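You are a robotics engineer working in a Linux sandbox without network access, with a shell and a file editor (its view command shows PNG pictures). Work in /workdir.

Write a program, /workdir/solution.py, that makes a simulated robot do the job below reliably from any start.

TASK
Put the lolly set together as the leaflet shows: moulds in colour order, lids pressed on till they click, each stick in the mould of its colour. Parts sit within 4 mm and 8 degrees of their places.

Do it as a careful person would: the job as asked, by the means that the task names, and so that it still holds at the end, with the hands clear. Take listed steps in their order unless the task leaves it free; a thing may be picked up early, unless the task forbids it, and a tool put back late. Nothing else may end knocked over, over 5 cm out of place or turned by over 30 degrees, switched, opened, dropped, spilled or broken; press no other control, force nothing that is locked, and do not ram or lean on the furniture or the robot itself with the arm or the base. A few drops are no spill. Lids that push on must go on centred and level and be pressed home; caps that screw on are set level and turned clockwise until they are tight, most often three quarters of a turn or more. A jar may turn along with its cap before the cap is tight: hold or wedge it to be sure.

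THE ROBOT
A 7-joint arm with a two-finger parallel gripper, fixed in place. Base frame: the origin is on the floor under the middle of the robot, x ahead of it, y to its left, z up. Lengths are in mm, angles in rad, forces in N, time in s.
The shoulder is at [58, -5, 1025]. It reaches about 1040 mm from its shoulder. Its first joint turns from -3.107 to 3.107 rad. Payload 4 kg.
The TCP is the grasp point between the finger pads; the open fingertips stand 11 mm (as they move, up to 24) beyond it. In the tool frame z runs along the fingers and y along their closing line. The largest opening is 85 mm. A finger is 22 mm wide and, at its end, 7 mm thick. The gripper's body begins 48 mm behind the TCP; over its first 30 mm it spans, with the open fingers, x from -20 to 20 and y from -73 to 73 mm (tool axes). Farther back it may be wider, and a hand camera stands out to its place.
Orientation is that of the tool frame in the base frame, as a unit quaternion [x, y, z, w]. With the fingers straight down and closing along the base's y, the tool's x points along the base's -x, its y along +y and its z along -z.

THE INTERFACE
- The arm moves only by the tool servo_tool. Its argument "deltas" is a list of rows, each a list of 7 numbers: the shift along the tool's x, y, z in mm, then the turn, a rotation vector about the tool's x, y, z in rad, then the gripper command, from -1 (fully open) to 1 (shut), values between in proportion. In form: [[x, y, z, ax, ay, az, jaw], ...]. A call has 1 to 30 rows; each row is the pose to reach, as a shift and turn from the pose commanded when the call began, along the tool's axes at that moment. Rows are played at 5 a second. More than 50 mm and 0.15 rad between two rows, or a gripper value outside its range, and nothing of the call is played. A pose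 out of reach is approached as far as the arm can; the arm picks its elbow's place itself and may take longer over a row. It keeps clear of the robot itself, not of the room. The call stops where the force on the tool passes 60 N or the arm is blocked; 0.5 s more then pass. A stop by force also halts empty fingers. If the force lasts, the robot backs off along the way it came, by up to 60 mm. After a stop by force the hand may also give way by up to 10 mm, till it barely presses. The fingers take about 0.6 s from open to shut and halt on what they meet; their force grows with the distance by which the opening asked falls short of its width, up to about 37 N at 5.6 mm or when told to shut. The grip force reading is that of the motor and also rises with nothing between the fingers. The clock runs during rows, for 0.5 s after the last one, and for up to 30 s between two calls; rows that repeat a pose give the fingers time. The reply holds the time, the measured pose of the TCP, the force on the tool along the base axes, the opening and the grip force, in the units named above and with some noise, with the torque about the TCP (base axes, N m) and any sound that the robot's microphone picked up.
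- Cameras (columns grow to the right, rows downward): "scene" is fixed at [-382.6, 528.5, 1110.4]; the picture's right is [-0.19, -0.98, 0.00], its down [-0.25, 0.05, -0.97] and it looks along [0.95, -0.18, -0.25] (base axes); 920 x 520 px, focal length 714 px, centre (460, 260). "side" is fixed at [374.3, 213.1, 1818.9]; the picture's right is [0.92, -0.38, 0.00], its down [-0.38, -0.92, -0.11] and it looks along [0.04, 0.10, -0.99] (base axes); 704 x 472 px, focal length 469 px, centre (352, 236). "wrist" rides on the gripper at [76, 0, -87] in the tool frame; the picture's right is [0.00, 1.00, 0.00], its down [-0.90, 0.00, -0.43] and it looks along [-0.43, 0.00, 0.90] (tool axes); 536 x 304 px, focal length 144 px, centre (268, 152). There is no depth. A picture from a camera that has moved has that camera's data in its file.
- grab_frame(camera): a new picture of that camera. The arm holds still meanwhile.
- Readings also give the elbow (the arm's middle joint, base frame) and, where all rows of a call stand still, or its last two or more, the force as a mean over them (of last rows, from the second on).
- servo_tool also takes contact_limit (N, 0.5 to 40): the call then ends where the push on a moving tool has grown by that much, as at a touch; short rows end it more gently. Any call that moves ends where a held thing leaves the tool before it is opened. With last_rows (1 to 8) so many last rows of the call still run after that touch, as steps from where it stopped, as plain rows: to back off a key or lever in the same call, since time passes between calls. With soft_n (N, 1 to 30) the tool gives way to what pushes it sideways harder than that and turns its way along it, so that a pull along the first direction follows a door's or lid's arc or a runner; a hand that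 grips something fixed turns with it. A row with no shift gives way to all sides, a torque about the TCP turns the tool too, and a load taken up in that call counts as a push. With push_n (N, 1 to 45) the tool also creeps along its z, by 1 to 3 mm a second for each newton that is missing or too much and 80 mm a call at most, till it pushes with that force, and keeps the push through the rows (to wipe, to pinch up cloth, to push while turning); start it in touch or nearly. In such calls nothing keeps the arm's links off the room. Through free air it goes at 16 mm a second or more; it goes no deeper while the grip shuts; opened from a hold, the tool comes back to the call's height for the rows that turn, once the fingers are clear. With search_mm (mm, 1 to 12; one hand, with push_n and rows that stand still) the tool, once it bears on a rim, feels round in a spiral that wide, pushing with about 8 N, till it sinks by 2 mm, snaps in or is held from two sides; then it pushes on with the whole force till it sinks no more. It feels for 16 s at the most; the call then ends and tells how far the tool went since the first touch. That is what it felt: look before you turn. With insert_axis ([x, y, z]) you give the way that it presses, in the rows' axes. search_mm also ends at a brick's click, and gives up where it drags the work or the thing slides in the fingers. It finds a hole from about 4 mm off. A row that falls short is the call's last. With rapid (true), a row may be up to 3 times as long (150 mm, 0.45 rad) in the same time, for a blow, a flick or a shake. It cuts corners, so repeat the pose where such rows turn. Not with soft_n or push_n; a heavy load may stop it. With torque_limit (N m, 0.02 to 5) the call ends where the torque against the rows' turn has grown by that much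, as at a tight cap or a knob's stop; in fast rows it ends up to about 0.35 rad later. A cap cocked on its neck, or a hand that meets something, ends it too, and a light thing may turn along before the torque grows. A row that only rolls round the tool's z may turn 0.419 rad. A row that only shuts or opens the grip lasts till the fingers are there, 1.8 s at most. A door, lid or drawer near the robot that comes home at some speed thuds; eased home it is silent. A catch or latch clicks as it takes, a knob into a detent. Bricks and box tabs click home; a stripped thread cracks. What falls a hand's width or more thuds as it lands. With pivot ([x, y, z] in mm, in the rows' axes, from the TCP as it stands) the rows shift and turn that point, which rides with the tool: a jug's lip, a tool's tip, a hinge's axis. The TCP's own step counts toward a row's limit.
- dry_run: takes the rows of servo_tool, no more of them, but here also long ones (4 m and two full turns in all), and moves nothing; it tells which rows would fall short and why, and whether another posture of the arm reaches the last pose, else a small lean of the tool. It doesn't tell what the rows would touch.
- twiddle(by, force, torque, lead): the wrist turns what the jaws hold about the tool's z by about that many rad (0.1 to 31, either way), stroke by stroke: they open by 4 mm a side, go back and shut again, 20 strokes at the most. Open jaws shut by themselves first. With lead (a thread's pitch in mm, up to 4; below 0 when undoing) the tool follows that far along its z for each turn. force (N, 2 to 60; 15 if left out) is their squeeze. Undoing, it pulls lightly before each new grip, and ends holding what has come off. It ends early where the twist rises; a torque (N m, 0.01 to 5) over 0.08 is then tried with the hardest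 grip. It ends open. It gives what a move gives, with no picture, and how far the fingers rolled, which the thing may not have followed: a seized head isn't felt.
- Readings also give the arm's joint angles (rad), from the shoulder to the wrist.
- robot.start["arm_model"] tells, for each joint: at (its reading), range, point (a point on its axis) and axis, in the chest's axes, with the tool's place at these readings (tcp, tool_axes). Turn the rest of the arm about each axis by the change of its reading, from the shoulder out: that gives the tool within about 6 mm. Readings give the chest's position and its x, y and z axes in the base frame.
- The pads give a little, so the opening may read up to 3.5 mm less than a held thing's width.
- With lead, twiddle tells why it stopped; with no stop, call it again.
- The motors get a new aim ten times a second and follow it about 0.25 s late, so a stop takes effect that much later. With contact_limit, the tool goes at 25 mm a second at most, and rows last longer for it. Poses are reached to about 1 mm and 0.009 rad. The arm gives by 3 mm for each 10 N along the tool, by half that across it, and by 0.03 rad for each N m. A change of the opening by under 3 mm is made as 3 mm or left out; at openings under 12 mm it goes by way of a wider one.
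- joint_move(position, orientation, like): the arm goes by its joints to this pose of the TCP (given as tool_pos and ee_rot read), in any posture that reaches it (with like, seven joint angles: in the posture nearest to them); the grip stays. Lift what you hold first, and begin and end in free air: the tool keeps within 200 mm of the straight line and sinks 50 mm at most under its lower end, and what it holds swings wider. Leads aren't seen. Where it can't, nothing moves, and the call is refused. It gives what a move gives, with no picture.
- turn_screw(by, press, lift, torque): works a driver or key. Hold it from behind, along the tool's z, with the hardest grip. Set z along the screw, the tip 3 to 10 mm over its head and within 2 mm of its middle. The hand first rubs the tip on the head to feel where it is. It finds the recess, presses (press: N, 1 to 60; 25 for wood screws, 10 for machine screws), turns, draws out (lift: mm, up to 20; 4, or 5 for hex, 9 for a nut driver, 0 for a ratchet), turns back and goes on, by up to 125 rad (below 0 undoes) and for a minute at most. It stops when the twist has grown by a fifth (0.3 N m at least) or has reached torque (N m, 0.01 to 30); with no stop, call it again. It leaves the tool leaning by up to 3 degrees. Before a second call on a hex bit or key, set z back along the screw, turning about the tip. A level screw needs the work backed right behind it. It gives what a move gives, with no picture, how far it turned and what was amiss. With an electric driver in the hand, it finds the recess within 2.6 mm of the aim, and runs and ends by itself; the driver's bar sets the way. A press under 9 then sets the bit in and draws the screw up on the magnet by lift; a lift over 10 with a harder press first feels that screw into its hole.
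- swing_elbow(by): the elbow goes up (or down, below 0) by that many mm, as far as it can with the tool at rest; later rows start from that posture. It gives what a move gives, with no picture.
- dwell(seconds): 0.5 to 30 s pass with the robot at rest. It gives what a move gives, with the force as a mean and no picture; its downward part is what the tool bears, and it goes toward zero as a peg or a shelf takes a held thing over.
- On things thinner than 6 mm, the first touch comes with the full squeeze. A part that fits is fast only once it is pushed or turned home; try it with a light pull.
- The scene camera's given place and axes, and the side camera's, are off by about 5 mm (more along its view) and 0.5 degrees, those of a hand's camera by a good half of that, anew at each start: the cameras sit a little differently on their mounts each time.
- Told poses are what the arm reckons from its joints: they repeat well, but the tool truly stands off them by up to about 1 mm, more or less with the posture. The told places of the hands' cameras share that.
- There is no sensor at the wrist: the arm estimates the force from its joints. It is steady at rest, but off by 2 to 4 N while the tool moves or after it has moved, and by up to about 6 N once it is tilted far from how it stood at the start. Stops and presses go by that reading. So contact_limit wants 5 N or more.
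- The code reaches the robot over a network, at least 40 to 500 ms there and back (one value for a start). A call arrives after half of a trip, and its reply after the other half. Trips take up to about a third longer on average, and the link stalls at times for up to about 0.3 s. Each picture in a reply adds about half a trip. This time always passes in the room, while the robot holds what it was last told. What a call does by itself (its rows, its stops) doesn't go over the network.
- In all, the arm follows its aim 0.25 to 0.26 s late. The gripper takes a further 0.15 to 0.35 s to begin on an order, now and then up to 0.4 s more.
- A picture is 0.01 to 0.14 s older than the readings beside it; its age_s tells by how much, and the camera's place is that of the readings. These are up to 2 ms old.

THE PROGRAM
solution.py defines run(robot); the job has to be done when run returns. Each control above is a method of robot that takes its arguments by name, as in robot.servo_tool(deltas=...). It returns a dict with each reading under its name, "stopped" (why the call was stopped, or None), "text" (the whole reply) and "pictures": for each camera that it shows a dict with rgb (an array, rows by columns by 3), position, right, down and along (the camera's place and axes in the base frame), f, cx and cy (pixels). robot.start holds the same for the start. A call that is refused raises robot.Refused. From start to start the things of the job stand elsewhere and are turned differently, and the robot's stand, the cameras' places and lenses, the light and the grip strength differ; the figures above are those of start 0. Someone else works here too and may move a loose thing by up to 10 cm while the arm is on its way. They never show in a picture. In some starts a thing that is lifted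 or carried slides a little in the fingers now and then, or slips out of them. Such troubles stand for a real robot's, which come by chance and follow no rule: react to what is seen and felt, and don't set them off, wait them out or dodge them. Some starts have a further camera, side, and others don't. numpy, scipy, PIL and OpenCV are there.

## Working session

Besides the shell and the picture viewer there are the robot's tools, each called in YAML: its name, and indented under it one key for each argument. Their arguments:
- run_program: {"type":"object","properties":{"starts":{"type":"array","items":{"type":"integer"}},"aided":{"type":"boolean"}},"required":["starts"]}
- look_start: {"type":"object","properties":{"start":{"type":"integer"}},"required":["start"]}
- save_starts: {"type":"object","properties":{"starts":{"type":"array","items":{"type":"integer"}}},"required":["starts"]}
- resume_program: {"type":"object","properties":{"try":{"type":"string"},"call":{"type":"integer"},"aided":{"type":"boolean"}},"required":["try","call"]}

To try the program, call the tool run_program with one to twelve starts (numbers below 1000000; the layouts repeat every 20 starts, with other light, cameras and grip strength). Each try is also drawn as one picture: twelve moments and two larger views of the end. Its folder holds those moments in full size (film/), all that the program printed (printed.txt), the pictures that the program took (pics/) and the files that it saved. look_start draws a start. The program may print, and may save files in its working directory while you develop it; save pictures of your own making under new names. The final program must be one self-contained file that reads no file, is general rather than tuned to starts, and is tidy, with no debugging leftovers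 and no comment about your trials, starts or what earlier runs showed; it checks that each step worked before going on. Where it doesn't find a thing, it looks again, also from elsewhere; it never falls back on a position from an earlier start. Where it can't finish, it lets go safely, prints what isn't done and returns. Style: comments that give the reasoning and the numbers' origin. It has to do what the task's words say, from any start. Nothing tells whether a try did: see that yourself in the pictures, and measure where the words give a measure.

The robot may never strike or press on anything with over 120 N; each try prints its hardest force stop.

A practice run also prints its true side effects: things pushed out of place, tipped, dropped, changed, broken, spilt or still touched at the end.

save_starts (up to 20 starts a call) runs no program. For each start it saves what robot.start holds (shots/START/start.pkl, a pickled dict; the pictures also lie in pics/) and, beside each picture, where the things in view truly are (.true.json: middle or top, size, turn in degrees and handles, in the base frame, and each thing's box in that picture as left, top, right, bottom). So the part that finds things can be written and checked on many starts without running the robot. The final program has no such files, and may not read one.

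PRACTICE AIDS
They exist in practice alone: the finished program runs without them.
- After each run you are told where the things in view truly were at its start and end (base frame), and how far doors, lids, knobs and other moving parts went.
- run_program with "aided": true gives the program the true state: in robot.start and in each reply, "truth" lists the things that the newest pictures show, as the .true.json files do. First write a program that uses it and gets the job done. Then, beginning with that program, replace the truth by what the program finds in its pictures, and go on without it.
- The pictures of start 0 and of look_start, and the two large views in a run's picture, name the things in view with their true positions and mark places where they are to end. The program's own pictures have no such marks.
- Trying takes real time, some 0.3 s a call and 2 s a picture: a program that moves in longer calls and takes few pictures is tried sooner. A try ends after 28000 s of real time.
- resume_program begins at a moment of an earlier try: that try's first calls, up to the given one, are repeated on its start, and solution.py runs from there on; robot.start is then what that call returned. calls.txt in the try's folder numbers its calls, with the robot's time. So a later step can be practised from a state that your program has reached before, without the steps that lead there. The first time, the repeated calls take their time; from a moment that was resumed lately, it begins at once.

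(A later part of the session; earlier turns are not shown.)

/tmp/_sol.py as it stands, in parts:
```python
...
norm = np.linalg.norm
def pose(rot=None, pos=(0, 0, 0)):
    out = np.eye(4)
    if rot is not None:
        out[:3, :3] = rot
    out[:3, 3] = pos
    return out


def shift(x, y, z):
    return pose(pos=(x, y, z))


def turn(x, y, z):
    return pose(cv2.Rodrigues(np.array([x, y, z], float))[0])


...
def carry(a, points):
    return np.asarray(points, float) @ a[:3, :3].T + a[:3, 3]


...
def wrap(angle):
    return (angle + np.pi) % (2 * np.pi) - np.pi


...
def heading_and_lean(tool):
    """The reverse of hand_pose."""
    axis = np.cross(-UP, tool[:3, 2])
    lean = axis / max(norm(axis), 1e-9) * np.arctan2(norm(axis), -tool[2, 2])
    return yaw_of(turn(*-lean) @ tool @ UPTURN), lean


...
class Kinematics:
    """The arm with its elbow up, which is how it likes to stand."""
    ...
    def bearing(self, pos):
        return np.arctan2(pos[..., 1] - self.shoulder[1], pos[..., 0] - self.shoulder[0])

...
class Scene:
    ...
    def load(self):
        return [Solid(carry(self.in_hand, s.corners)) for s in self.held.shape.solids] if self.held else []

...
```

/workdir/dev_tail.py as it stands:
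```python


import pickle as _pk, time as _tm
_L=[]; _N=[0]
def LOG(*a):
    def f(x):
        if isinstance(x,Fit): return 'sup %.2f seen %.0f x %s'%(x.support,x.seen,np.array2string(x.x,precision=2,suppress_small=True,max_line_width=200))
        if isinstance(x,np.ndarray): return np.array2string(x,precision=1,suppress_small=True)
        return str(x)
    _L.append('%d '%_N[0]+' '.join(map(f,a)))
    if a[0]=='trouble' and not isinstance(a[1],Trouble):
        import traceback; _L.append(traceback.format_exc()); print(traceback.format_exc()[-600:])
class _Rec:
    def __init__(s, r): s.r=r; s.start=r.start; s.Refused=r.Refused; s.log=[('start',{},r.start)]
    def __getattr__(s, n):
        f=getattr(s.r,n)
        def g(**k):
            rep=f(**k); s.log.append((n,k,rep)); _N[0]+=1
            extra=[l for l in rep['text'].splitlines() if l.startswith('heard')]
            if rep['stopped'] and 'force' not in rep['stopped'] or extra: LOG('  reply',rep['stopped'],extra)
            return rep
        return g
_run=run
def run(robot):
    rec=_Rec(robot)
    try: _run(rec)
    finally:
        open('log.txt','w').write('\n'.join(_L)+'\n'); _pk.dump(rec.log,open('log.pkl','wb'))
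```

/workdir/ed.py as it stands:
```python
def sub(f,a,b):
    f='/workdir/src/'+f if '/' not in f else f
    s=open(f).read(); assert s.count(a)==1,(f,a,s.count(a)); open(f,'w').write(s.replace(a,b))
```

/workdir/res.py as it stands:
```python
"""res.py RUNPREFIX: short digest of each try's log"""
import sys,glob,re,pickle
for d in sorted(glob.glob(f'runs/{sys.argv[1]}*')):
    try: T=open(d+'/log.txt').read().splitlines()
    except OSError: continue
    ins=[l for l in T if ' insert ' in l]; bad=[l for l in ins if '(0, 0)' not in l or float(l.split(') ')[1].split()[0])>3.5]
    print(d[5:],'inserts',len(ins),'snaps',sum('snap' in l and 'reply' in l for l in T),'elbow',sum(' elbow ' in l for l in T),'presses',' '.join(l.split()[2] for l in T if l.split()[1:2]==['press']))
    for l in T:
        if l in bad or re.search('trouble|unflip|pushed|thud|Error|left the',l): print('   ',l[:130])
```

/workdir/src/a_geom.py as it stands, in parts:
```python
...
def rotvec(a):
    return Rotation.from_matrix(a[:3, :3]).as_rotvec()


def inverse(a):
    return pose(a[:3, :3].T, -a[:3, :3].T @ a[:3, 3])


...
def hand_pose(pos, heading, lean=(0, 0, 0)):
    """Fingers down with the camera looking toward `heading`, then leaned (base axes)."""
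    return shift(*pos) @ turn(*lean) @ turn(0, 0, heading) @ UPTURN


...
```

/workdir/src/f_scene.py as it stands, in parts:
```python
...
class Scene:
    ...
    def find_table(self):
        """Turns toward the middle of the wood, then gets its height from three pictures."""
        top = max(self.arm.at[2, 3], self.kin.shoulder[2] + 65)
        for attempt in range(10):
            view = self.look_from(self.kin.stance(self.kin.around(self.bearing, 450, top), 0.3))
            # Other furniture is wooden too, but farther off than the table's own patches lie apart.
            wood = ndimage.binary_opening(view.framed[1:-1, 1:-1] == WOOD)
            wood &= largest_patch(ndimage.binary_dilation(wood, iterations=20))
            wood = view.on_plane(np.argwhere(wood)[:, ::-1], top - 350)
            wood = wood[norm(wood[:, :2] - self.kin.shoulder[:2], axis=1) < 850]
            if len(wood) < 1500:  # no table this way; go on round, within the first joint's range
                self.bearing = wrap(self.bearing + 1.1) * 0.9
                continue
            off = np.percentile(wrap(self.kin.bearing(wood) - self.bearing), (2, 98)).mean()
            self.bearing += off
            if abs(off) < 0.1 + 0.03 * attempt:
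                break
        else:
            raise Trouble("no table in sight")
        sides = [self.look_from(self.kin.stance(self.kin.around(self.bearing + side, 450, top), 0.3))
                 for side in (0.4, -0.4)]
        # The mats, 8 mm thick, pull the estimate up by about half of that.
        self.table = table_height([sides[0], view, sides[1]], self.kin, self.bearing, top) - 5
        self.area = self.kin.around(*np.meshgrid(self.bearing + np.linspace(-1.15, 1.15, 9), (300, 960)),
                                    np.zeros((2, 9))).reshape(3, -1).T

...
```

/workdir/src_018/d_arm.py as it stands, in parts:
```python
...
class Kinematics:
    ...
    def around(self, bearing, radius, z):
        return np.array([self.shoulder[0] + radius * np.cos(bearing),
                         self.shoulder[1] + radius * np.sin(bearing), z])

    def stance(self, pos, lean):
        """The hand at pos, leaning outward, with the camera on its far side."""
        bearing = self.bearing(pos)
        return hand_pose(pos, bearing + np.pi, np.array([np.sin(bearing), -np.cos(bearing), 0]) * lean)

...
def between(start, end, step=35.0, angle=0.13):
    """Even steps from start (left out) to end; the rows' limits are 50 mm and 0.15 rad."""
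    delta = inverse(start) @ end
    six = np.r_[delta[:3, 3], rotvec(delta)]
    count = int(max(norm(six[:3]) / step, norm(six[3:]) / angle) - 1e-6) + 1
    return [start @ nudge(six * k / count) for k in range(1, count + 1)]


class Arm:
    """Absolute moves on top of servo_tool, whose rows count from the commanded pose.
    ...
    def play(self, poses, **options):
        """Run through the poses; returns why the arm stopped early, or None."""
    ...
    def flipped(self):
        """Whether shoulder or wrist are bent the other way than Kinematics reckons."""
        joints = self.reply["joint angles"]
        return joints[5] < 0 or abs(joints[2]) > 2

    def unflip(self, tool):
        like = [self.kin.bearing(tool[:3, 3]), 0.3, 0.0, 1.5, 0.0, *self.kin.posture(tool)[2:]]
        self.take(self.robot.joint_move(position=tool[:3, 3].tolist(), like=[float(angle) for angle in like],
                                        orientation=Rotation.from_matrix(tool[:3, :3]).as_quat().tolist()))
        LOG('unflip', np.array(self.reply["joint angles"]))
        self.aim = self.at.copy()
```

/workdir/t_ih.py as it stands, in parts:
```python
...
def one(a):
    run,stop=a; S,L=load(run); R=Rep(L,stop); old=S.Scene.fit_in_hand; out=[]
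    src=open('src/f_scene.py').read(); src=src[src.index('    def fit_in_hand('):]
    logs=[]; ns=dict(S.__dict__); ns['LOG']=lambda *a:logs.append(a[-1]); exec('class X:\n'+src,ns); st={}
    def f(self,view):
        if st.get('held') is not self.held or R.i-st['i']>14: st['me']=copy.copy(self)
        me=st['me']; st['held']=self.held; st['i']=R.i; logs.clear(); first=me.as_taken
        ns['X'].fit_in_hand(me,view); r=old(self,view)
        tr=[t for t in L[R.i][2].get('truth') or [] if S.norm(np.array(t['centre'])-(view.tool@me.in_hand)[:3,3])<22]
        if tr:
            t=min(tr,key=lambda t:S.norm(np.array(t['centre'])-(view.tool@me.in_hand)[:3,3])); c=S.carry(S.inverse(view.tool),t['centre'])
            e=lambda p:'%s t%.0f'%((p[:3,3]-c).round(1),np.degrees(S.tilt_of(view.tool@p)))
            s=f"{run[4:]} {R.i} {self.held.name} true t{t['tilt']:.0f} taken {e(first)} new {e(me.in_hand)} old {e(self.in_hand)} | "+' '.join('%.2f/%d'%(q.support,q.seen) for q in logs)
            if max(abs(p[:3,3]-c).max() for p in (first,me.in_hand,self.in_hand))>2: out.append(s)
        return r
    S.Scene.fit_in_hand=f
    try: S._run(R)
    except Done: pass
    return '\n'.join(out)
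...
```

```bash
cd /workdir && cat > t_starts.py <<'E'
import pickle,numpy as np,glob,dev
from scipy.spatial.transform import Rotation as R
S=dev.load()
rows={}
for f in glob.glob('shots/*/start.pkl'):
    rows[int(f.split('/')[1])]=pickle.load(open(f,'rb'))
for d in sorted(glob.glob('runs/0*')):
    n=int(d.split('start')[1])
    if n not in rows:
        try: rows[n]=pickle.load(open(d+'/log.pkl','rb'))[0][2]
        except Exception: pass
for n in sorted(rows,key=lambda n:(n%20,n)):
    s=rows[n]; k=S.Kinematics(s); T=S.pose(R.from_quat(s['ee_rot']).as_matrix(),s['tool_pos']); h,l=S.heading_and_lean(T); b=k.bearing(T[:3,3])
    print(n%20,n,np.round(s['tool_pos']).astype(int),'r%d b%.2f head-b %.2f lean %.2f'%(S.norm(T[:2,3]-k.shoulder[:2]),b,S.wrap(h-b),S.norm(l)),np.round(s['joint angles'],1),'sh%d'%k.shoulder[2])
E
timeout 500 python t_starts.py
```

```text
0 0 [ 432  157 1069] r404 b0.40 head-b -0.40 lean 0.00 [-0.3  0.4 -1.1  1.5  0.4  1.4  2.4] sh1024
0 20 [ 468  191 1062] r449 b0.44 head-b -0.44 lean 0.00 [ 0.1  0.4 -0.6  1.4  0.2  1.4  2.5] sh1024
0 120 [ 110  465 1003] r467 b1.46 head-b -1.46 lean 0.00 [ 1.4  0.4 -0.   1.5  0.   1.3  1.7] sh1024
0 1040 [ 311  315 1051] r402 b0.90 head-b -0.90 lean 0.00 [ 0.8  0.2 -0.1  1.6  0.   1.3  2.2] sh1025
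1 1 [ 433 -183 1071] r415 b-0.46 head-b 0.45 lean 0.00 [ 0.1  0.3  0.7  1.5 -0.2  1.4 -2.5] sh1024
1 21 [ 438   73 1099] r384 b0.19 head-b -0.19 lean 0.00 [-0.7  0.6 -1.6  1.5  0.6  1.7  2.3] sh1024
1 221 [ 451   88 1075] r400 b0.22 head-b -0.22 lean 0.00 [-0.6  0.4 -1.2  1.5  0.4  1.5  2.5] sh1024
1 2141 [ 198  415 1010] r437 b1.25 head-b -1.25 lean 0.00 [ 1.2  0.3 -0.   1.6  0.   1.2  1.9] sh1025
1 100001 [ 448  105 1102] r402 b0.26 head-b -0.26 lean 0.00 [-0.5  0.4 -1.2  1.4  0.4  1.6  2.5] sh1024
2 2 [ 118  444 1049] r447 b1.44 head-b -1.44 lean 0.00 [ 1.4  0.3 -0.1  1.4  0.   1.4  1.7] sh1025
2 22 [ 435  287 1008] r472 b0.65 head-b -0.65 lean 0.00 [ 0.5  0.4 -0.3  1.4  0.1  1.3  2.4] sh1024
2 322 [ 456   61 1036] r400 b0.15 head-b -0.15 lean 0.00 [-0.6  0.4 -1.1  1.6  0.4  1.4  2.6] sh1024
2 3242 [ 436   84 1048] r385 b0.22 head-b -0.22 lean 0.00 [-0.6  0.4 -1.2  1.6  0.4  1.4  2.5] sh1024
2 123402 [ 349  301 1062] r416 b0.81 head-b -0.80 lean 0.01 [ 0.8  0.3 -0.1  1.5  0.   1.4  2.3] sh1025
3 3 [191 431 994] r450 b1.28 head-b -1.28 lean 0.00 [ 1.3  0.4 -0.   1.6  0.   1.2  1.9] sh1024
3 23 [ 356  291 1025] r414 b0.78 head-b -0.78 lean 0.00 [ 0.7  0.3 -0.1  1.6  0.   1.3  2.4] sh1024
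3 423 [ 514 -100 1005] r464 b-0.22 head-b 0.21 lean 0.00 [ 0.3  0.5  0.8  1.5 -0.3  1.3 -2.6] sh1024
3 4343 [ 537  -86 1027] r484 b-0.18 head-b 0.18 lean 0.00 [ 0.3  0.5  0.7  1.4 -0.3  1.4 -2.7] sh1024
3 234503 [ 510  179 1092] r484 b0.38 head-b -0.38 lean 0.00 [-0.   0.5 -0.7  1.2  0.3  1.6  2.5] sh1024
4 4 [ 268  374 1032] r427 b1.06 head-b -1.06 lean 0.00 [ 1.   0.3 -0.1  1.5  0.   1.3  2.1] sh1024
4 524 [ 459   47 1072] r401 b0.12 head-b -0.12 lean 0.00 [-0.6  0.4 -1.1  1.5  0.3  1.5  2.7] sh1024
4 5444 [ 245  389 1041] r430 b1.13 head-b -1.13 lean 0.00 [ 1.1  0.3 -0.   1.5  0.   1.3  2. ] sh1024
4 345604 [ 455   66 1099] r400 b0.16 head-b -0.17 lean 0.00 [-0.6  0.4 -1.1  1.4  0.3  1.5  2.6] sh1024
5 5 [ 459   33 1093] r400 b0.08 head-b -0.08 lean 0.00 [-0.8  0.6 -1.6  1.4  0.6  1.7  2.4] sh1024
5 25 [ 275  368 1007] r426 b1.04 head-b -1.04 lean 0.00 [ 1.   0.3 -0.   1.6  0.   1.2  2.1] sh1024
5 625 [ 446  112 1025] r402 b0.28 head-b -0.29 lean 0.00 [-0.5  0.4 -1.1  1.6  0.4  1.3  2.5] sh1024
5 6545 [  80  367 1091] r367 b1.52 head-b -1.52 lean 0.00 [ 1.5  0.1 -0.   1.6  0.   1.4  1.6] sh1024
5 456705 [ 464  282 1013] r492 b0.61 head-b -0.61 lean 0.00 [ 0.5  0.5 -0.2  1.4  0.1  1.3  2.4] sh1024
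6 6 [ 350  254 1011] r385 b0.72 head-b -0.72 lean 0.00 [ 0.5  0.2 -0.2  1.7  0.1  1.2  2.4] sh1024
6 26 [ 402  224 1100] r408 b0.58 head-b -0.58 lean 0.00 [ 0.2  0.3 -0.5  1.4  0.1  1.5  2.4] sh1024
6 726 [ 348  300 1087] r416 b0.81 head-b -0.81 lean 0.00 [ 0.8  0.2 -0.1  1.4  0.   1.5  2.3] sh1024
6 7646 [ 313  337 1100] r421 b0.93 head-b -0.93 lean 0.00 [ 1.   0.3  0.1  1.4 -0.   1.5  2.2] sh1024
6 567806 [ 526 -137 1014] r485 b-0.29 head-b 0.29 lean 0.00 [ 0.2  0.5  0.7  1.4 -0.3  1.4 -2.6] sh1024
7 7 [ 283  345 1049] r410 b1.00 head-b -1.00 lean 0.00 [ 1.   0.3 -0.   1.6  0.   1.3  2.1] sh1024
7 27 [ 382  256 1016] r411 b0.67 head-b -0.67 lean 0.00 [ 0.5  0.3 -0.3  1.6  0.1  1.2  2.4] sh1024
7 827 [  78  442 1040] r442 b1.53 head-b -1.53 lean 0.00 [ 1.5  0.3 -0.   1.5  0.   1.3  1.6] sh1024
7 8747 [ 431   -4 1084] r370 b-0.01 head-b 0.01 lean 0.00 [ 2.1 -0.6  1.4  1.6  0.6  1.6  2.5] sh1024
7 678907 [ 77 417 997] r417 b1.53 head-b -1.53 lean 0.00 [ 1.5  0.3 -0.   1.7  0.   1.2  1.6] sh1024
8 8 [ 447 -108 1079] r401 b-0.27 head-b 0.27 lean 0.00 [-0.   0.2  0.3  1.5 -0.1  1.4 -2.8] sh1024
8 28 [ 431 -159 1087] r403 b-0.41 head-b 0.40 lean 0.00 [-0.   0.2  0.5  1.5 -0.1  1.5 -2.6] sh1024
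8 928 [ 174  426 1013] r441 b1.31 head-b -1.31 lean 0.00 [ 1.3  0.3 -0.1  1.5  0.   1.3  1.8] sh1024
8 789008 [ 393  239 1102] r409 b0.62 head-b -0.62 lean 0.00 [ 0.3  0.3 -0.4  1.4  0.1  1.5  2.4] sh1024
9 9 [ 512  132 1029] r471 b0.28 head-b -0.28 lean 0.00 [-0.2  0.5 -0.9  1.4  0.4  1.4  2.5] sh1024
9 29 [ 542   85 1021] r488 b0.17 head-b -0.18 lean 0.00 [-0.3  0.6 -0.9  1.3  0.5  1.4  2.6] sh1024
9 1029 [ 258  381 1031] r429 b1.09 head-b -1.09 lean 0.00 [ 1.1  0.3 -0.   1.5  0.   1.3  2. ] sh1024
9 890109 [538 -78 993] r483 b-0.16 head-b 0.16 lean 0.00 [ 0.3  0.5  0.8  1.5 -0.4  1.3 -2.7] sh1024
10 10 [ 379  261 1080] r411 b0.69 head-b -0.69 lean 0.00 [ 0.5  0.3 -0.3  1.5  0.1  1.4  2.4] sh1024
10 30 [ 537  -13 1018] r477 b-0.03 head-b 0.02 lean 0.00 [-0.7  0.8 -1.3  1.4  0.7  1.5  2.6] sh1024
10 1130 [ 473  104 1067] r425 b0.25 head-b -0.25 lean 0.00 [-0.4  0.4 -0.9  1.4  0.3  1.4  2.6] sh1024
10 901210 [112 446 993] r448 b1.45 head-b -1.45 lean 0.00 [ 1.4  0.4 -0.1  1.6  0.   1.2  1.7] sh1024
11 11 [ 456   60 1060] r400 b0.15 head-b -0.15 lean 0.00 [-0.6  0.4 -1.1  1.5  0.4  1.4  2.6] sh1024
11 31 [ 454   71 1076] r400 b0.18 head-b -0.18 lean 0.00 [-0.6  0.4 -1.1  1.5  0.4  1.5  2.6] sh1024
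11 1231 [ 435  149 1096] r403 b0.38 head-b -0.38 lean 0.00 [-0.4  0.4 -1.1  1.4  0.4  1.5  2.4] sh1024
11 11111 [ 213  405 1042] r433 b1.21 head-b -1.21 lean 0.00 [ 1.2  0.3 -0.   1.5  0.   1.3  1.9] sh1024
12 12 [ 323  368 1022] r451 b0.95 head-b -0.95 lean 0.00 [ 0.9  0.4  0.   1.5 -0.   1.3  2.2] sh1024
12 32 [ 362  291 1030] r419 b0.77 head-b -0.77 lean 0.00 [ 0.7  0.3 -0.1  1.6  0.   1.3  2.3] sh1025
12 1332 [ 446  113 1036] r402 b0.29 head-b -0.29 lean 0.00 [-0.5  0.4 -1.1  1.6  0.4  1.4  2.5] sh1024
12 22212 [ 358  288 1071] r414 b0.77 head-b -0.77 lean 0.00 [ 0.7  0.3 -0.1  1.5  0.   1.4  2.4] sh1024
13 13 [  88  451 1043] r451 b1.51 head-b -1.51 lean 0.00 [ 1.5  0.4 -0.   1.4  0.   1.4  1.6] sh1024
13 1433 [ 462   -5 1029] r401 b-0.01 head-b 0.01 lean 0.00 [ 2.2 -0.8  1.5  1.7  0.8  1.6  2.4] sh1024
13 33313 [ 124  416 1050] r420 b1.42 head-b -1.42 lean 0.00 [ 1.4  0.3 -0.   1.5  0.   1.3  1.7] sh1024
14 14 [ 190  419 1075] r438 b1.27 head-b -1.27 lean 0.00 [ 1.3  0.3  0.   1.4 -0.   1.4  1.9] sh1024
14 1534 [ 430 -162 1098] r404 b-0.41 head-b 0.41 lean 0.00 [-0.   0.2  0.5  1.5 -0.1  1.5 -2.6] sh1024
14 44414 [ 455   66 1069] r400 b0.17 head-b -0.16 lean 0.00 [-0.6  0.4 -1.1  1.5  0.4  1.5  2.6] sh1024
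15 15 [ 457   46 1052] r400 b0.12 head-b -0.12 lean 0.00 [-0.6  0.4 -1.1  1.6  0.4  1.4  2.6] sh1024
15 35 [154 492 994] r501 b1.38 head-b -1.38 lean 0.00 [ 1.4  0.5  0.   1.4 -0.   1.3  1.8] sh1024
15 1635 [ 389  203 1083] r386 b0.55 head-b -0.56 lean 0.00 [ 0.1  0.2 -0.6  1.5  0.1  1.4  2.5] sh1024
15 55515 [ 195  416 1060] r437 b1.26 head-b -1.26 lean 0.00 [ 1.2  0.3 -0.   1.4  0.   1.4  1.9] sh1025
16 16 [ 403  152 1015] r375 b0.42 head-b -0.42 lean 0.00 [-0.2  0.3 -0.8  1.7  0.2  1.2  2.5] sh1024
16 36 [ 282  363 1099] r425 b1.02 head-b -1.02 lean 0.00 [ 1.1  0.3  0.1  1.4 -0.   1.5  2.1] sh1024
16 1736 [ 441  130 1050] r402 b0.33 head-b -0.33 lean 0.00 [-0.4  0.4 -1.1  1.6  0.4  1.4  2.4] sh1025
16 66616 [ 460 -162 1023] r431 b-0.38 head-b 0.38 lean 0.00 [ 0.2  0.4  0.8  1.6 -0.3  1.3 -2.5] sh1024
17 17 [ 136  351 1099] r358 b1.36 head-b -1.36 lean 0.00 [ 1.4  0.1 -0.   1.6  0.   1.5  1.8] sh1024
17 37 [ 484   84 1059] r432 b0.20 head-b -0.20 lean 0.00 [-0.5  0.5 -1.1  1.4  0.4  1.5  2.5] sh1024
17 1837 [ 469  273 1035] r491 b0.59 head-b -0.59 lean 0.00 [ 0.4  0.5 -0.3  1.3  0.1  1.4  2.4] sh1024
17 77717 [ 404  126 1096] r366 b0.35 head-b -0.35 lean 0.00 [-0.4  0.2 -1.   1.5  0.2  1.5  2.6] sh1024
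18 18 [ 395  235 1102] r409 b0.61 head-b -0.61 lean 0.00 [ 0.3  0.3 -0.4  1.4  0.1  1.5  2.4] sh1024
18 38 [ 486  244 1029] r491 b0.52 head-b -0.52 lean 0.00 [ 0.3  0.5 -0.4  1.3  0.2  1.4  2.5] sh1024
18 1938 [ 189  406 1088] r425 b1.26 head-b -1.26 lean 0.00 [ 1.3  0.3 -0.   1.4  0.   1.5  1.9] sh1024
18 88818 [ 469 -110 1064] r423 b-0.26 head-b 0.26 lean 0.00 [ 0.2  0.3  0.6  1.5 -0.2  1.4 -2.7] sh1024
19 19 [ 458   33 1087] r399 b0.08 head-b -0.08 lean 0.00 [-0.8  0.7 -1.6  1.5  0.7  1.7  2.4] sh1024
19 99919 [ 459   22 1074] r399 b0.06 head-b -0.06 lean 0.00 [-0.8  0.7 -1.6  1.5  0.7  1.7  2.4] sh1024
```

```bash
cd /workdir && python - <<'E'
import pickle,numpy as np,cv2
L=pickle.load(open('runs/022_start6545/log.pkl','rb'))
print(L[1][2]['text']); print(np.round(L[1][1]['deltas'][:2],3))
s=L[0][2]; print(s['arm_model'])
ims=[]
for n in (6545,678907):
    s=pickle.load(open(f'shots/{n}/start.pkl','rb'))
    ims.append(np.hstack([cv2.resize(s['pictures'][c]['rgb'],(640,400)) for c in ('scene','side')]))
cv2.imwrite('v/a.jpg',np.vstack(ims)[...,::-1])
E
```

```text
t: 0.8
tool_pos: [80.3, 367.1, 1090.7]
ee_rot: [0.001, 1.0, 0.0, 0.0]
force: [0.1, 0.0, 0.2]
torque: [0.01, 0.02, 0.01]
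gripper_width: 85.1
gripper_force: 0.0
joint angles: [1.491, 0.134, -0.024, 1.569, 0.003, 1.438, 1.625]
elbow: [70.0, 55.8, 1441.8]
joints allow a turn about the tool's z of: [0.0, -1.396]
chest position: [-0.1, -0.0, 1024.9]
chest axes: [[1.0, 0.0, 0.0], [0.0, 1.0, 0.0], [0.0, 0.0, 1.0]]
stops so far: 1
stopped in row 1: the arm was blocked (arm near the robot's body); the commanded pose is now the measured one
[[-3.4000e-01  6.3240e+00  0.0000e+00 -2.3000e-02  0.0000e+00  1.2500e-01
  -1.0000e+00]
 [-6.8100e-01  1.2648e+01 -0.0000e+00 -4.6000e-02  3.0000e-03  2.5000e-01
  -1.0000e+00]]
{'at': [1.49138, 0.13456, -0.02443, 1.56888, 0.00384, 1.43833, 1.62438], 'range': [[-3.05433, 3.05433], [-2.19911, 2.19911], [-3.05433, 3.05433], [0.03491, 2.53073], [-3.05433, 3.05433], [-2.04204, 2.04204], [-3.05433, 3.05433]], 'point': [[60.0, 0.0, -128.4], [65.4, -0.4, 0.0], [74.0, 27.2, 208.5], [69.8, 55.7, 417.0], [74.8, 262.3, 389.4], [80.4, 367.2, 375.4], [80.3, 367.2, 208.0]], 'axis': [[0.0, 0.0, 1.0], [-0.9968, 0.0794, 0.0], [-0.0106, -0.1338, -0.991], [-0.9985, 0.0553, 0.0033], [-0.0543, -0.9897, 0.1323], [-0.9985, 0.0548, -0.0005], [-0.0005, 0.0002, 1.0]], 'slides': [False, False, False, False, False, False, False], 'tcp': [80.3, 367.1, 65.9], 'tool_axes': [[-1.0, 0.0013, -0.0005], [0.0013, 1.0, -0.0002], [0.0005, -0.0002, -1.0]]}
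```

View /workdir/v/a.jpg

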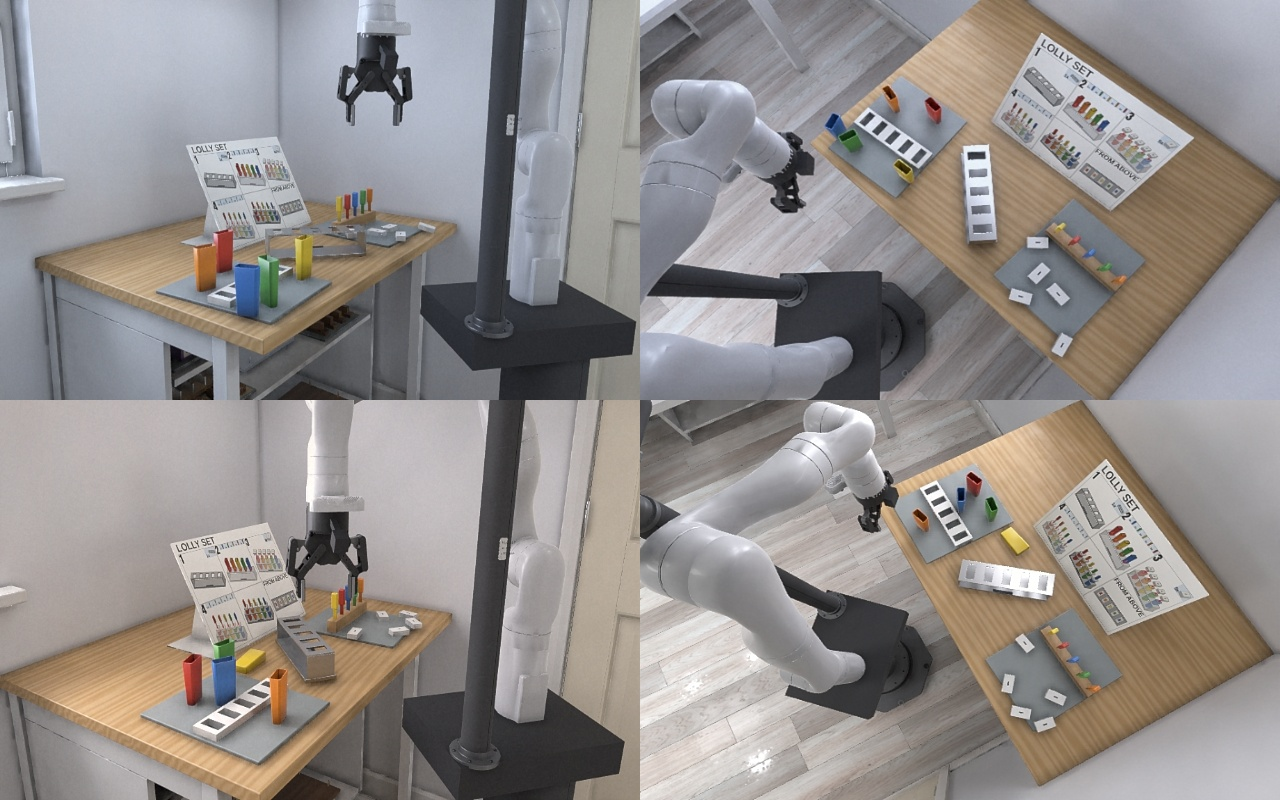

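```bash
cd /workdir && cat > t_mast.py <<'E'
import pickle,numpy as np,glob,dev
from scipy.spatial.transform import Rotation as R
S=dev.load()
def fk(s,q):
    m=s['arm_model']; T=np.eye(4); pts=[]
    for a0,a,p,ax in zip(m['at'],q,m['point'],m['axis']):
        pts.append(S.carry(T,p)); T=T@S.shift(*p)@S.turn(*np.array(ax)*(a-a0))@S.shift(*-np.array(p))
    return np.array(pts+[S.carry(T,m['tcp'])])+s['chest position']
if __name__=='__main__':
    for n in (8747,1433):
        s=pickle.load(open(f'shots/{n}/start.pkl','rb')); k=S.Kinematics(s); q0=np.array(s['joint angles'])
        q1=np.array([0,0.12,0,1.63,0,1.09,0.0])
        print(n,[np.round(fk(s,q0+(q1-q0)*t)[[3,7]]).astype(int).tolist() for t in np.linspace(0,1,6)])
    for d in sorted(glob.glob('runs/0[12]*')):
        try: L=pickle.load(open(d+'/log.pkl','rb'))
        except Exception: continue
        s=L[0][2]; best=(0,); nb=0; j1=0
        for i,(n,k,r) in enumerate(L):
            if 'joint angles' not in r: continue
            nb+="robot's body" in (r.get('stopped') or '')
            P=fk(s,r['joint angles']); b=np.arctan2(P[5,1],P[5,0]-60); j1=max(j1,abs(r['joint angles'][0]-b)) if i else j1
            best=max(best,(round(b,2),i,P[3].round().tolist(),P[5].round().tolist()))
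        if nb or best[0]>1.62 or j1>1.2: print(d[5:],nb,best,'j1-b %.2f'%j1)
E
timeout 550 python t_mast.py
```

```text
8747 [[[191, -206, 1368], [432, -5, 1084]], [[89, -189, 1400], [418, -13, 1152]], [[26, -129, 1424], [415, 0, 1190]], [[16, -58, 1439], [434, 19, 1187]], [[52, -10, 1446], [471, 22, 1148]], [[111, -5, 1443], [512, 1, 1091]]]
1433 [[[235, -223, 1336], [461, -5, 1029]], [[111, -220, 1380], [443, -28, 1125]], [[27, -158, 1414], [427, -20, 1185]], [[6, -75, 1435], [436, 4, 1194]], [[43, -14, 1445], [470, 16, 1155]], [[111, -5, 1442], [512, 2, 1091]]]
010_start16 0 (np.float64(1.67), 16, [140.0, 100.0, 1426.0], [23.0, 356.0, 1285.0]) j1-b 0.72
010_start8 0 (np.float64(1.65), 25, [127.0, 89.0, 1431.0], [31.0, 357.0, 1297.0]) j1-b 0.68
011_start18 0 (np.float64(1.68), 14, [104.0, 90.0, 1434.0], [22.0, 357.0, 1289.0]) j1-b 0.71
011_start4 0 (np.float64(1.67), 18, [62.0, 81.0, 1438.0], [24.0, 357.0, 1294.0]) j1-b 0.62
014_start4 0 (np.float64(1.69), 780, [115.0, 52.0, 1439.0], [28.0, 260.0, 1220.0]) j1-b 3.15
017_start13 0 (np.float64(1.67), 207, [93.0, 88.0, 1435.0], [23.0, 358.0, 1289.0]) j1-b 0.70
018_start27 0 (np.float64(1.67), 412, [76.0, 85.0, 1437.0], [26.0, 358.0, 1288.0]) j1-b 0.74
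018_start30 0 (np.float64(1.72), 1213, [81.0, 267.0, 1349.0], [-20.0, 535.0, 1219.0]) j1-b 0.86
019_start22 0 (np.float64(1.63), 85, [100.0, 87.0, 1435.0], [40.0, 357.0, 1287.0]) j1-b 0.84
019_start25 0 (np.float64(1.65), 321, [91.0, 85.0, 1436.0], [30.0, 356.0, 1288.0]) j1-b 0.58
019_start27 0 (np.float64(1.67), 61, [64.0, 84.0, 1437.0], [26.0, 358.0, 1289.0]) j1-b 0.77
020_start32 0 (np.float64(1.73), 348, [75.0, 87.0, 1436.0], [2.0, 354.0, 1288.0]) j1-b 0.41
020_start35 0 (np.float64(1.63), 325, [109.0, 87.0, 1434.0], [40.0, 357.0, 1289.0]) j1-b 0.76
022_start1040 0 (np.float64(1.63), 328, [97.0, 86.0, 1436.0], [40.0, 358.0, 1288.0]) j1-b 0.48
022_start6545 11 (np.float64(1.64), 71, [56.0, 82.0, 1438.0], [35.0, 357.0, 1288.0]) j1-b 0.64
022_start8747 0 (np.float64(1.11), 146, [183.0, 3.0, 1428.0], [218.0, 315.0, 1417.0]) j1-b 2.36
```

```bash
cd /workdir && cat src/a_geom.py src/b_shapes.py src/d_arm.py > solution.py && cat >> solution.py <<'E'
def LOG(*a): pass
def run(robot):
    arm=Arm(robot); kin=arm.kin; out=open('probe.txt','w')
    def dry(t):
        d=inverse(arm.aim)@t
        return robot.dry_run(deltas=[[*d[:3,3].tolist(),*rotvec(d).tolist(),-1]])['text'].replace('\n',' | ')
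    for name,t in (('roll+',arm.aim@turn(0,0,0.3)),('roll-',arm.aim@turn(0,0,-0.3)),('out',shift(0,60,0)@arm.aim),('down',shift(0,0,-60)@arm.aim),('x-',shift(-40,0,0)@arm.aim),('in',shift(0,-40,0)@arm.aim)):
        print(name,dry(t)[:260])
    print(arm.play(between(arm.aim,shift(0,60,0)@arm.aim)),[l for l in arm.reply['text'].splitlines() if 'allow' in l])
    for z in (900,1000,1090):
        for b in (1.3,1.5,1.7,1.9):
            s=''
            for r in (300,350,400,450,500):
                for h in (0,1.57,-1.57):
                    t=dry(hand_pose(kin.around(b,r,z),h)); out.write(f'{z} {b} {r} {h} {t}\n')
                    s+='B' if 'body' in t else 'x' if 'short' in t and 'no row' not in t else '.'
                s+=' '
            print(z,b,s)
E
```

```text
(no output)
```

run_program:
  starts: [6545]
  aided: true

```text
start 6545: the program ran to its end; ended at 51 s after 187 calls; force stops 0; side effects: none; picture: runs/025_start6545/film.png
truly, at the start (base frame, mm): lolly rack middle [430.0, 418.0, 773.0], turned 92.0 degrees; red lolly mould middle [316.0, 666.0, 793.0], turned 39.0 degrees; red lolly stick middle [654.0, 271.0, 800.0], turned -47.0 degrees; orange lolly mould middle [202.0, 706.0, 793.0], turned -148.0 degrees; orange lolly stick middle [750.0, 168.0, 800.0], turned -47.0 degrees; yellow lolly mould middle [238.0, 481.0, 793.0], turned 48.0 degrees; yellow lolly stick middle [622.0, 305.0, 800.0], turned -47.0 degrees; green lolly mould middle [96.0, 578.0, 793.0], turned 119.0 degrees; green lolly stick middle [719.0, 201.0, 800.0], turned -47.0 degrees; blue lolly mould middle [55.0, 622.0, 793.0], turned 154.0 degrees; blue lolly stick middle [686.0, 237.0, 800.0], turned -47.0 degrees; drip lid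 middle [577.0, 279.0, 755.0], turned -93.0 degrees; drip lid middle [574.0, 195.0, 755.0], turned -47.0 degrees; drip lid middle [523.0, 135.0, 755.0], turned -109.0 degrees; drip lid middle [617.0, 11.0, 752.0], turned -32.0 degrees; drip lid middle [617.0, 139.0, 755.0], turned 38.0 degrees
truly, at the end (base frame, mm): lolly rack middle [430.0, 418.0, 773.0], turned 92.0 degrees; red lolly mould middle [316.0, 666.0, 793.0], turned 39.0 degrees; red lolly stick middle [654.0, 271.0, 800.0], turned -47.0 degrees; orange lolly mould middle [202.0, 706.0, 793.0], turned -148.0 degrees; orange lolly stick middle [750.0, 168.0, 800.0], turned -47.0 degrees; yellow lolly mould middle [238.0, 481.0, 793.0], turned 48.0 degrees; yellow lolly stick middle [622.0, 305.0, 800.0], turned -47.0 degrees; green lolly mould middle [96.0, 578.0, 793.0], turned 119.0 degrees; green lolly stick middle [719.0, 201.0, 800.0], turned -47.0 degrees; blue lolly mould middle [55.0, 622.0, 793.0], turned 154.0 degrees; blue lolly stick middle [686.0, 237.0, 800.0], turned -47.0 degrees; drip lid middle [577.0, 279.0, 755.0], turned -93.0 degrees; drip lid middle [574.0, 195.0, 755.0], turned -47.0 degrees; drip lid middle [523.0, 135.0, 755.0], turned -109.0 degrees; drip lid middle [617.0, 11.0, 752.0], turned -32.0 degrees; drip lid middle [617.0, 139.0, 755.0], turned 38.0 degrees
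roll+ every row is in reach
roll- every row is in reach
out every row is in reach
down every row is in reach
x- every row is in reach
in every row is in reach
None ["joints allow a turn about the tool's z of: [2.269, -1.571]"]
900 1.3 ... ... ... ... ... 
900 1.5 ... ... ... ... ... 
900 1.7 ... ... ... ... ... 
900 1.9 .B. ... ... ... ... 
1000 1.3 ... ... ... ... ... 
1000 1.5 ... ... ... ... ... 
1000 1.7 ... ... ... ... ... 
1000 1.9 .B. ... ... ... ... 
1090 1.3 ... ... ... ... ... 
1090 1.5 ... ... ... ... ... 
1090 1.7 ... ... ... ... ... 
1090 1.9 .B. ... ... ... ...
```

```bash
cd /workdir && python - <<'E'
from ed import sub
sub('d_arm.py','''        joints = self.reply["joint angles"]
        return joints[5] < 0 or abs(joints[2]) > 2
''','''        joints = self.reply["joint angles"]
        return joints[5] < 0 or abs(joints[0] - self.kin.bearing(self.at[:3, 3])) > 1.7
''')
sub('d_arm.py','''        LOG('unflip', np.array(self.reply["joint angles"]))
        self.aim = self.at.copy()''','''        LOG('unflip', np.array(self.reply["joint angles"]))
        self.aim = self.at.copy()

    def unfold(self, height):
        """From any starting posture to the usual one. First straight outward, since near
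        the mast on the robot's stand the hand has no room to turn."""
        bearing, radius = self.kin.bearing(self.at[:3, 3]), norm(self.at[:2, 3] - self.kin.shoulder[:2])
        if radius < 425:
            self.play(between(self.aim, pose(self.aim[:3, :3], self.kin.around(bearing, 430, self.aim[2, 3]))))
        if self.flipped():
            self.unflip(self.kin.stance(self.kin.around(bearing, 450, height), 0.3))''')
sub('f_scene.py','''        for attempt in range(10):
            view = self.look_from''','''        self.arm.unfold(top)
        for attempt in range(10):
            view = self.look_from''')
E
cat src/*.py dev_tail.py > solution.py; python res.py 022; grep -nE "green stick|trouble|pushed|after push" runs/022_start2141/log.txt | sed -n '1,200p' | awk -F: '$2+0>300' | cut -c1-150 | head -60
```

```text
022_start1040 inserts 16 snaps 5 elbow 3 presses 14 24 14 24 14 14 14
022_start2141 inserts 18 snaps 5 elbow 16 presses 14 14 24 14 14 14 24
    61   reply stopped in row 5: the held thing left the tool; the commanded pose is now the measured one []
    61 trouble the arm stopped on its way: stopped in row 5: the held thing left the tool; the commanded pose is now the measured one
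    108 insert orange mould (0, 0) 11.9 [ 0.8 -2.4  1.1] 7.0
    348   reply stopped in row 19: the held thing left the tool; the commanded pose is now the measured one []
    348 trouble the arm stopped on its way: stopped in row 19: the held thing left the tool; the commanded pose is now the measured on
    349   reply None ['heard: thud']
    397 trouble the green stick can't be taken
    418 trouble the green stick can't be taken
    446 pushed green stick [-151.   123.4    0. ] [ 1.7 -1.6  0.9] [ 3.3 -3.5  0.9]
    448 trouble the green stick can't be taken
    480   reply stopped in row 13: the held thing left the tool; the commanded pose is now the measured one []
    480 trouble the arm stopped on its way: stopped in row 13: the held thing left the tool; the commanded pose is now the measured on
    517 pushed green stick [-42.   42.9   0. ] [-0.2 -0.1 -0. ] [-1.7 -1.2 -0.1]
    519 trouble the green stick can't be seen where it was pushed
022_start3242 inserts 15 snaps 5 elbow 3 presses 14 24 14 24 14 14 14 24
022_start4343 inserts 15 snaps 5 elbow 4 presses 14 14 14 24 14 24 14
022_start5444 inserts 19 snaps 5 elbow 5 presses 14 24 14 14 14 24 14 24
022_start6545 inserts 14 snaps 5 elbow 4 presses 14 24 14 24 14 14 14 24
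    1 trouble the arm stopped on its way: stopped in row 1: the arm was blocked (arm near the robot's body); the commanded pose is now
    2 trouble the arm stopped on its way: stopped in row 1: the arm was blocked (arm near the robot's body); the commanded pose is now
    3 trouble the arm stopped on its way: stopped in row 1: the arm was blocked (arm near the robot's body); the commanded pose is now
    4 trouble the arm stopped on its way: stopped in row 1: the arm was blocked (arm near the robot's body); the commanded pose is now
    5 trouble the arm stopped on its way: stopped in row 1: the arm was blocked (arm near the robot's body); the commanded pose is now
    6 trouble the arm stopped on its way: stopped in row 2: the arm was blocked (arm near the robot's body); the commanded pose is now
    7 trouble the arm stopped on its way: stopped in row 3: the arm was blocked (arm near the robot's body); the commanded pose is now
    8 trouble the arm stopped on its way: stopped in row 1: the arm was blocked (arm near the robot's body); the commanded pose is now
    9 trouble the arm stopped on its way: stopped in row 2: the arm was blocked (arm near the robot's body); the commanded pose is now
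    10 trouble the arm stopped on its way: stopped in row 2: the arm was blocked (arm near the robot's body); the commanded pose is no
    11 trouble the arm stopped on its way: stopped in row 3: the arm was blocked (arm near the robot's body); the commanded pose is no
    61   reply stopped in row 8: the held thing left the tool; the commanded pose is now the measured one []
    61 trouble the arm stopped: stopped in row 8: the held thing left the tool; the commanded pose is now the measured one
022_start7646 inserts 18 snaps 5 elbow 9 presses 14 24 14 14 14 24 14
022_start8747 inserts 0 snaps 0 elbow 59 presses 
    1 trouble the arm stopped on its way: out of reach
    10 trouble the arm stopped on its way: out of reach
    14 trouble the arm stopped on its way: out of reach
    18 trouble the arm stopped on its way: out of reach
    22 trouble the arm stopped on its way: out of reach
    26 trouble the arm stopped on its way: out of reach
    30 trouble the arm stopped on its way: out of reach
    34 trouble the arm stopped on its way: out of reach
    38 trouble the arm stopped on its way: out of reach
    42 trouble the arm stopped on its way: out of reach
    46 trouble the arm stopped on its way: out of reach
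    50 trouble the arm stopped on its way: out of reach
    54 trouble the arm stopped on its way: out of reach
    58 trouble the arm stopped on its way: out of reach
    62 trouble the arm stopped on its way: out of reach
    66 trouble the arm stopped on its way: out of reach
    70 trouble the arm stopped on its way: out of reach
    74 trouble the arm stopped on its way: out of reach
    78 trouble the arm stopped on its way: out of reach
    82 trouble the arm stopped on its way: out of reach
    86 trouble the arm stopped on its way: out of reach
    90 trouble the arm stopped on its way: out of reach
    94 trouble the arm stopped on its way: out of reach
    98 trouble the arm stopped on its way: out of reach
    102 trouble the arm stopped on its way: out of reach
    106 trouble the arm stopped on its way: out of reach
    110 trouble the arm stopped on its way: out of reach
    114 trouble the arm stopped on its way: out of reach
    118 trouble the arm stopped on its way: out of reach
    122 trouble the arm stopped on its way: out of reach
    126 trouble the arm stopped on its way: out of reach
    130 trouble the arm stopped on its way: out of reach
    134 trouble the arm stopped on its way: out of reach
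    138 trouble the arm stopped on its way: out of reach
    142 trouble the arm stopped on its way: out of reach
    146 trouble the arm stopped on its way: out of reach
    150 trouble the arm stopped on its way: out of reach
    154 trouble the arm stopped on its way: out of reach
    158 trouble the arm stopped on its way: out of reach
    162 trouble the arm stopped on its way: out of reach
    166 trouble the arm stopped on its way: out of reach
    170 trouble the arm stopped on its way: out of reach
    174 trouble the arm stopped on its way: out of reach
    178 trouble the arm stopped on its way: out of reach
    182 trouble the arm stopped on its way: out of reach
    186 trouble the arm stopped on its way: out of reach
    190 trouble the arm stopped on its way: out of reach
    194 trouble the arm stopped on its way: out of reach
    198 trouble the arm stopped on its way: out of reach
    202 trouble the arm stopped on its way: out of reach
    206 trouble the arm stopped on its way: out of reach
    210 trouble the arm stopped on its way: out of reach
    214 trouble the arm stopped on its way: out of reach
    218 trouble the arm stopped on its way: out of reach
    222 trouble the arm stopped on its way: out of reach
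    226 trouble the arm stopped on its way: out of reach
    230 trouble the arm stopped on its way: out of reach
    234 trouble the arm stopped on its way: out of reach
    238 trouble the arm stopped on its way: out of reach
    242 trouble the arm stopped on its way: out of reach
341:307 gone green stick 1 sup 0.63 seen 31 x [ 0.08  0.33 -0.25  0.   -0.   -0.01]
353:324 gone green stick 1 sup 0.89 seen 57 x [-0.21 -0.12 -0.47 -0.02  0.   -0.  ]
365:341 confirm green stick 1 sup 0.85 seen 31 x [-0.57  0.96 -0.27 -0.    0.01  0.01]
366:347 hand green stick sup 0.57 seen 50 x [-0.13 -0.26  0.01  0.   -0.01 -0.    0.01] | sup 0.57 seen 50 x [-0.13 -0.26  0.01  0.   -0.01 -0.    0.0
367:347 hand green stick sup 0.57 seen 50 x [-0.13 -0.26  0.01  0.   -0.01 -0.    0.01] | sup 0.59 seen 50 x [-0.13 -0.1  -0.02  0.   -0.    0.    0.1
369:348 trouble the arm stopped on its way: stopped in row 19: the held thing left the tool; the commanded pose is now the measured one
383:370 confirm green stick 8 sup 0.02 seen 130 x [ 0.41  0.57  0.32 -0.01  0.   -0.  ]
384:370 confirm green stick 8 sup 0.02 seen 123 x [ 0.56  0.24  0.35 -0.    0.    0.  ]
385:370 confirm green stick 8 sup 0.18 seen 94 x [-0.21  0.77 -0.14 -0.01 -0.01  0.01]
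386:370 confirm green stick 8 sup 0.02 seen 111 x [ 0.35  0.61  0.14 -0.   -0.   -0.  ]
387:370 confirm green stick 8 sup 0.02 seen 123 x [-0.04  0.3  -0.03  0.   -0.    0.  ]
388:370 confirm green stick 8 sup 0.17 seen 89 x [-0.2   0.11 -0.29  0.   -0.   -0.01]
389:370 confirm green stick 8 sup 0.02 seen 45 x [-0.23 -0.59  0.21  0.   -0.    0.  ]
390:370 confirm green stick 8 sup 0.02 seen 100 x [ 0.13 -0.17  0.66  0.   -0.    0.  ]
391:370 confirm green stick 8 sup 0.17 seen 79 x [-0.16 -0.69  0.    0.    0.   -0.  ]
392:370 confirm green stick 8 sup 0.16 seen 109 x [ 0.06 -0.95 -0.28  0.   -0.   -0.01]
397:380 confirm green stick 12 sup 0.02 seen 130 x [ 0.41  0.57  0.32 -0.01  0.   -0.  ]
398:380 confirm green stick 12 sup 0.02 seen 123 x [ 0.56  0.24  0.35 -0.    0.    0.  ]
399:380 confirm green stick 12 sup 0.17 seen 117 x [-0.14  0.75 -0.07 -0.01 -0.01  0.01]
400:380 confirm green stick 12 sup 0.02 seen 81 x [-0.15  0.54  0.02  0.   -0.   -0.  ]
401:380 confirm green stick 12 sup 0.02 seen 141 x [ 0.05  0.29 -0.03  0.   -0.    0.  ]
402:380 confirm green stick 12 sup 0.16 seen 71 x [-0.6   0.15 -0.06  0.01  0.   -0.  ]
403:380 confirm green stick 12 sup 0.02 seen 45 x [-0.23 -0.59  0.21  0.   -0.    0.  ]
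404:380 confirm green stick 12 sup 0.02 seen 100 x [ 0.13 -0.17  0.66  0.   -0.    0.  ]
405:380 confirm green stick 12 sup 0.17 seen 79 x [-0.2  -0.84 -0.27 -0.    0.01 -0.  ]
406:380 confirm green stick 12 sup 0.16 seen 69 x [-0.14 -0.62 -0.13 -0.   -0.    0.  ]
418:397 trouble the green stick can't be taken
430:418 confirm green stick 8 sup 0.84 seen 160 x [ 0.4  -0.43  1.4   0.    0.01 -0.  ]
431:418 trouble the green stick can't be taken
443:439 confirm green stick 8 sup 0.71 seen 187 x [-0.34 -0.04  0.09 -0.01 -0.01  0.  ]
444:442 confirm green stick 1 sup 0.75 seen 101 x [-0.68 -0.28 -2.07 -0.01 -0.02 -0.  ]
445:446 pushed green stick [-151.   123.4    0. ] [ 1.7 -1.6  0.9] [ 3.3 -3.5  0.9]
446:448 after push green stick 1 sup 0.83 seen 76 x [ -6.39 -13.37   0.18  -0.    -0.     0.18]
447:448 trouble the green stick can't be taken
459:469 confirm green stick 8 sup 0.73 seen 160 x [ 0.49  0.53  1.04  0.01  0.01 -0.  ]
460:473 confirm green stick 1 sup 0.69 seen 89 x [ 0.16 -0.21  0.95 -0.    0.02 -0.  ]
461:479 hand green stick sup 0.64 seen 100 x [-0.37  0.12 -0.28 -0.    0.03 -0.   -0.09] | sup 0.64 seen 100 x [-0.37  0.12 -0.28 -0.    0.03 -0.   -0
462:479 hand green stick sup 0.64 seen 100 x [-0.37  0.12 -0.28 -0.    0.03 -0.   -0.09] | sup 0.69 seen 100 x [-0.2   0.04 -0.02 -0.    0.03 -0.   -1
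464:480 trouble the arm stopped on its way: stopped in row 13: the held thing left the tool; the commanded pose is now the measured one
476:501 confirm green stick 8 sup 0.02 seen 142 x [-0.37  0.65 -0.62 -0.   -0.01 -0.  ]
477:501 confirm green stick 8 sup 0.02 seen 147 x [ 0.34  0.23 -0.06 -0.    0.   -0.  ]
478:501 confirm green stick 8 sup 0.02 seen 151 x [ 0.16  0.19 -0.04 -0.    0.    0.  ]
479:501 confirm green stick 8 sup 0.02 seen 132 x [ 0.03  0.14  0.    0.    0.   -0.  ]
480:501 confirm green stick 8 sup 0.02 seen 141 x [-0.14  0.16 -0.03 -0.   -0.    0.  ]
481:501 confirm green stick 8 sup 0.17 seen 79 x [-0.42 -0.28 -0.3   0.   -0.   -0.01]
482:501 confirm green stick 8 sup 0.18 seen 28 x [ 0.27  0.21  0.14 -0.   -0.   -0.  ]
483:501 confirm green stick 8 sup 0.03 seen 101 x [-0.32  0.06  0.62  0.   -0.01  0.  ]
484:501 confirm green stick 8 sup 0.18 seen 64 x [ 0.05 -0.87 -0.14  0.   -0.    0.  ]
485:501 confirm green stick 8 sup 0.16 seen 95 x [-0.13 -1.07  0.13  0.   -0.   -0.  ]
487:510 confirm green stick 12 sup 0.02 seen 142 x [-0.37  0.65 -0.62 -0.   -0.01 -0.  ]
488:510 confirm green stick 12 sup 0.02 seen 147 x [ 0.34  0.23 -0.06 -0.    0.   -0.  ]
489:510 confirm green stick 12 sup 0.02 seen 151 x [ 0.16  0.19 -0.04 -0.    0.    0.  ]
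490:510 confirm green stick 12 sup 0.02 seen 132 x [ 0.03  0.14  0.    0.    0.   -0.  ]
491:510 confirm green stick 12 sup 0.02 seen 117 x [ 0.11  0.34 -0.07 -0.   -0.   -0.  ]
492:510 confirm green stick 12 sup 0.18 seen 65 x [-0.54 -0.3   0.14 -0.01  0.    0.  ]
493:510 confirm green stick 12 sup 0.18 seen 28 x [ 0.27  0.21  0.14 -0.   -0.   -0.  ]
494:510 confirm green stick 12 sup 0.03 seen 101 x [-0.32  0.06  0.62  0.   -0.01  0.  ]
495:510 confirm green stick 12 sup 0.17 seen 73 x [-0.2  -1.18 -0.31  0.    0.   -0.01]
496:510 confirm green stick 12 sup 0.17 seen 75 x [-0.11 -0.93  0.05 -0.   -0.01  0.  ]
497:514 confirm green stick 1 sup 0.00 seen 0 x [0. 0. 0. 0. 0. 0.]
```

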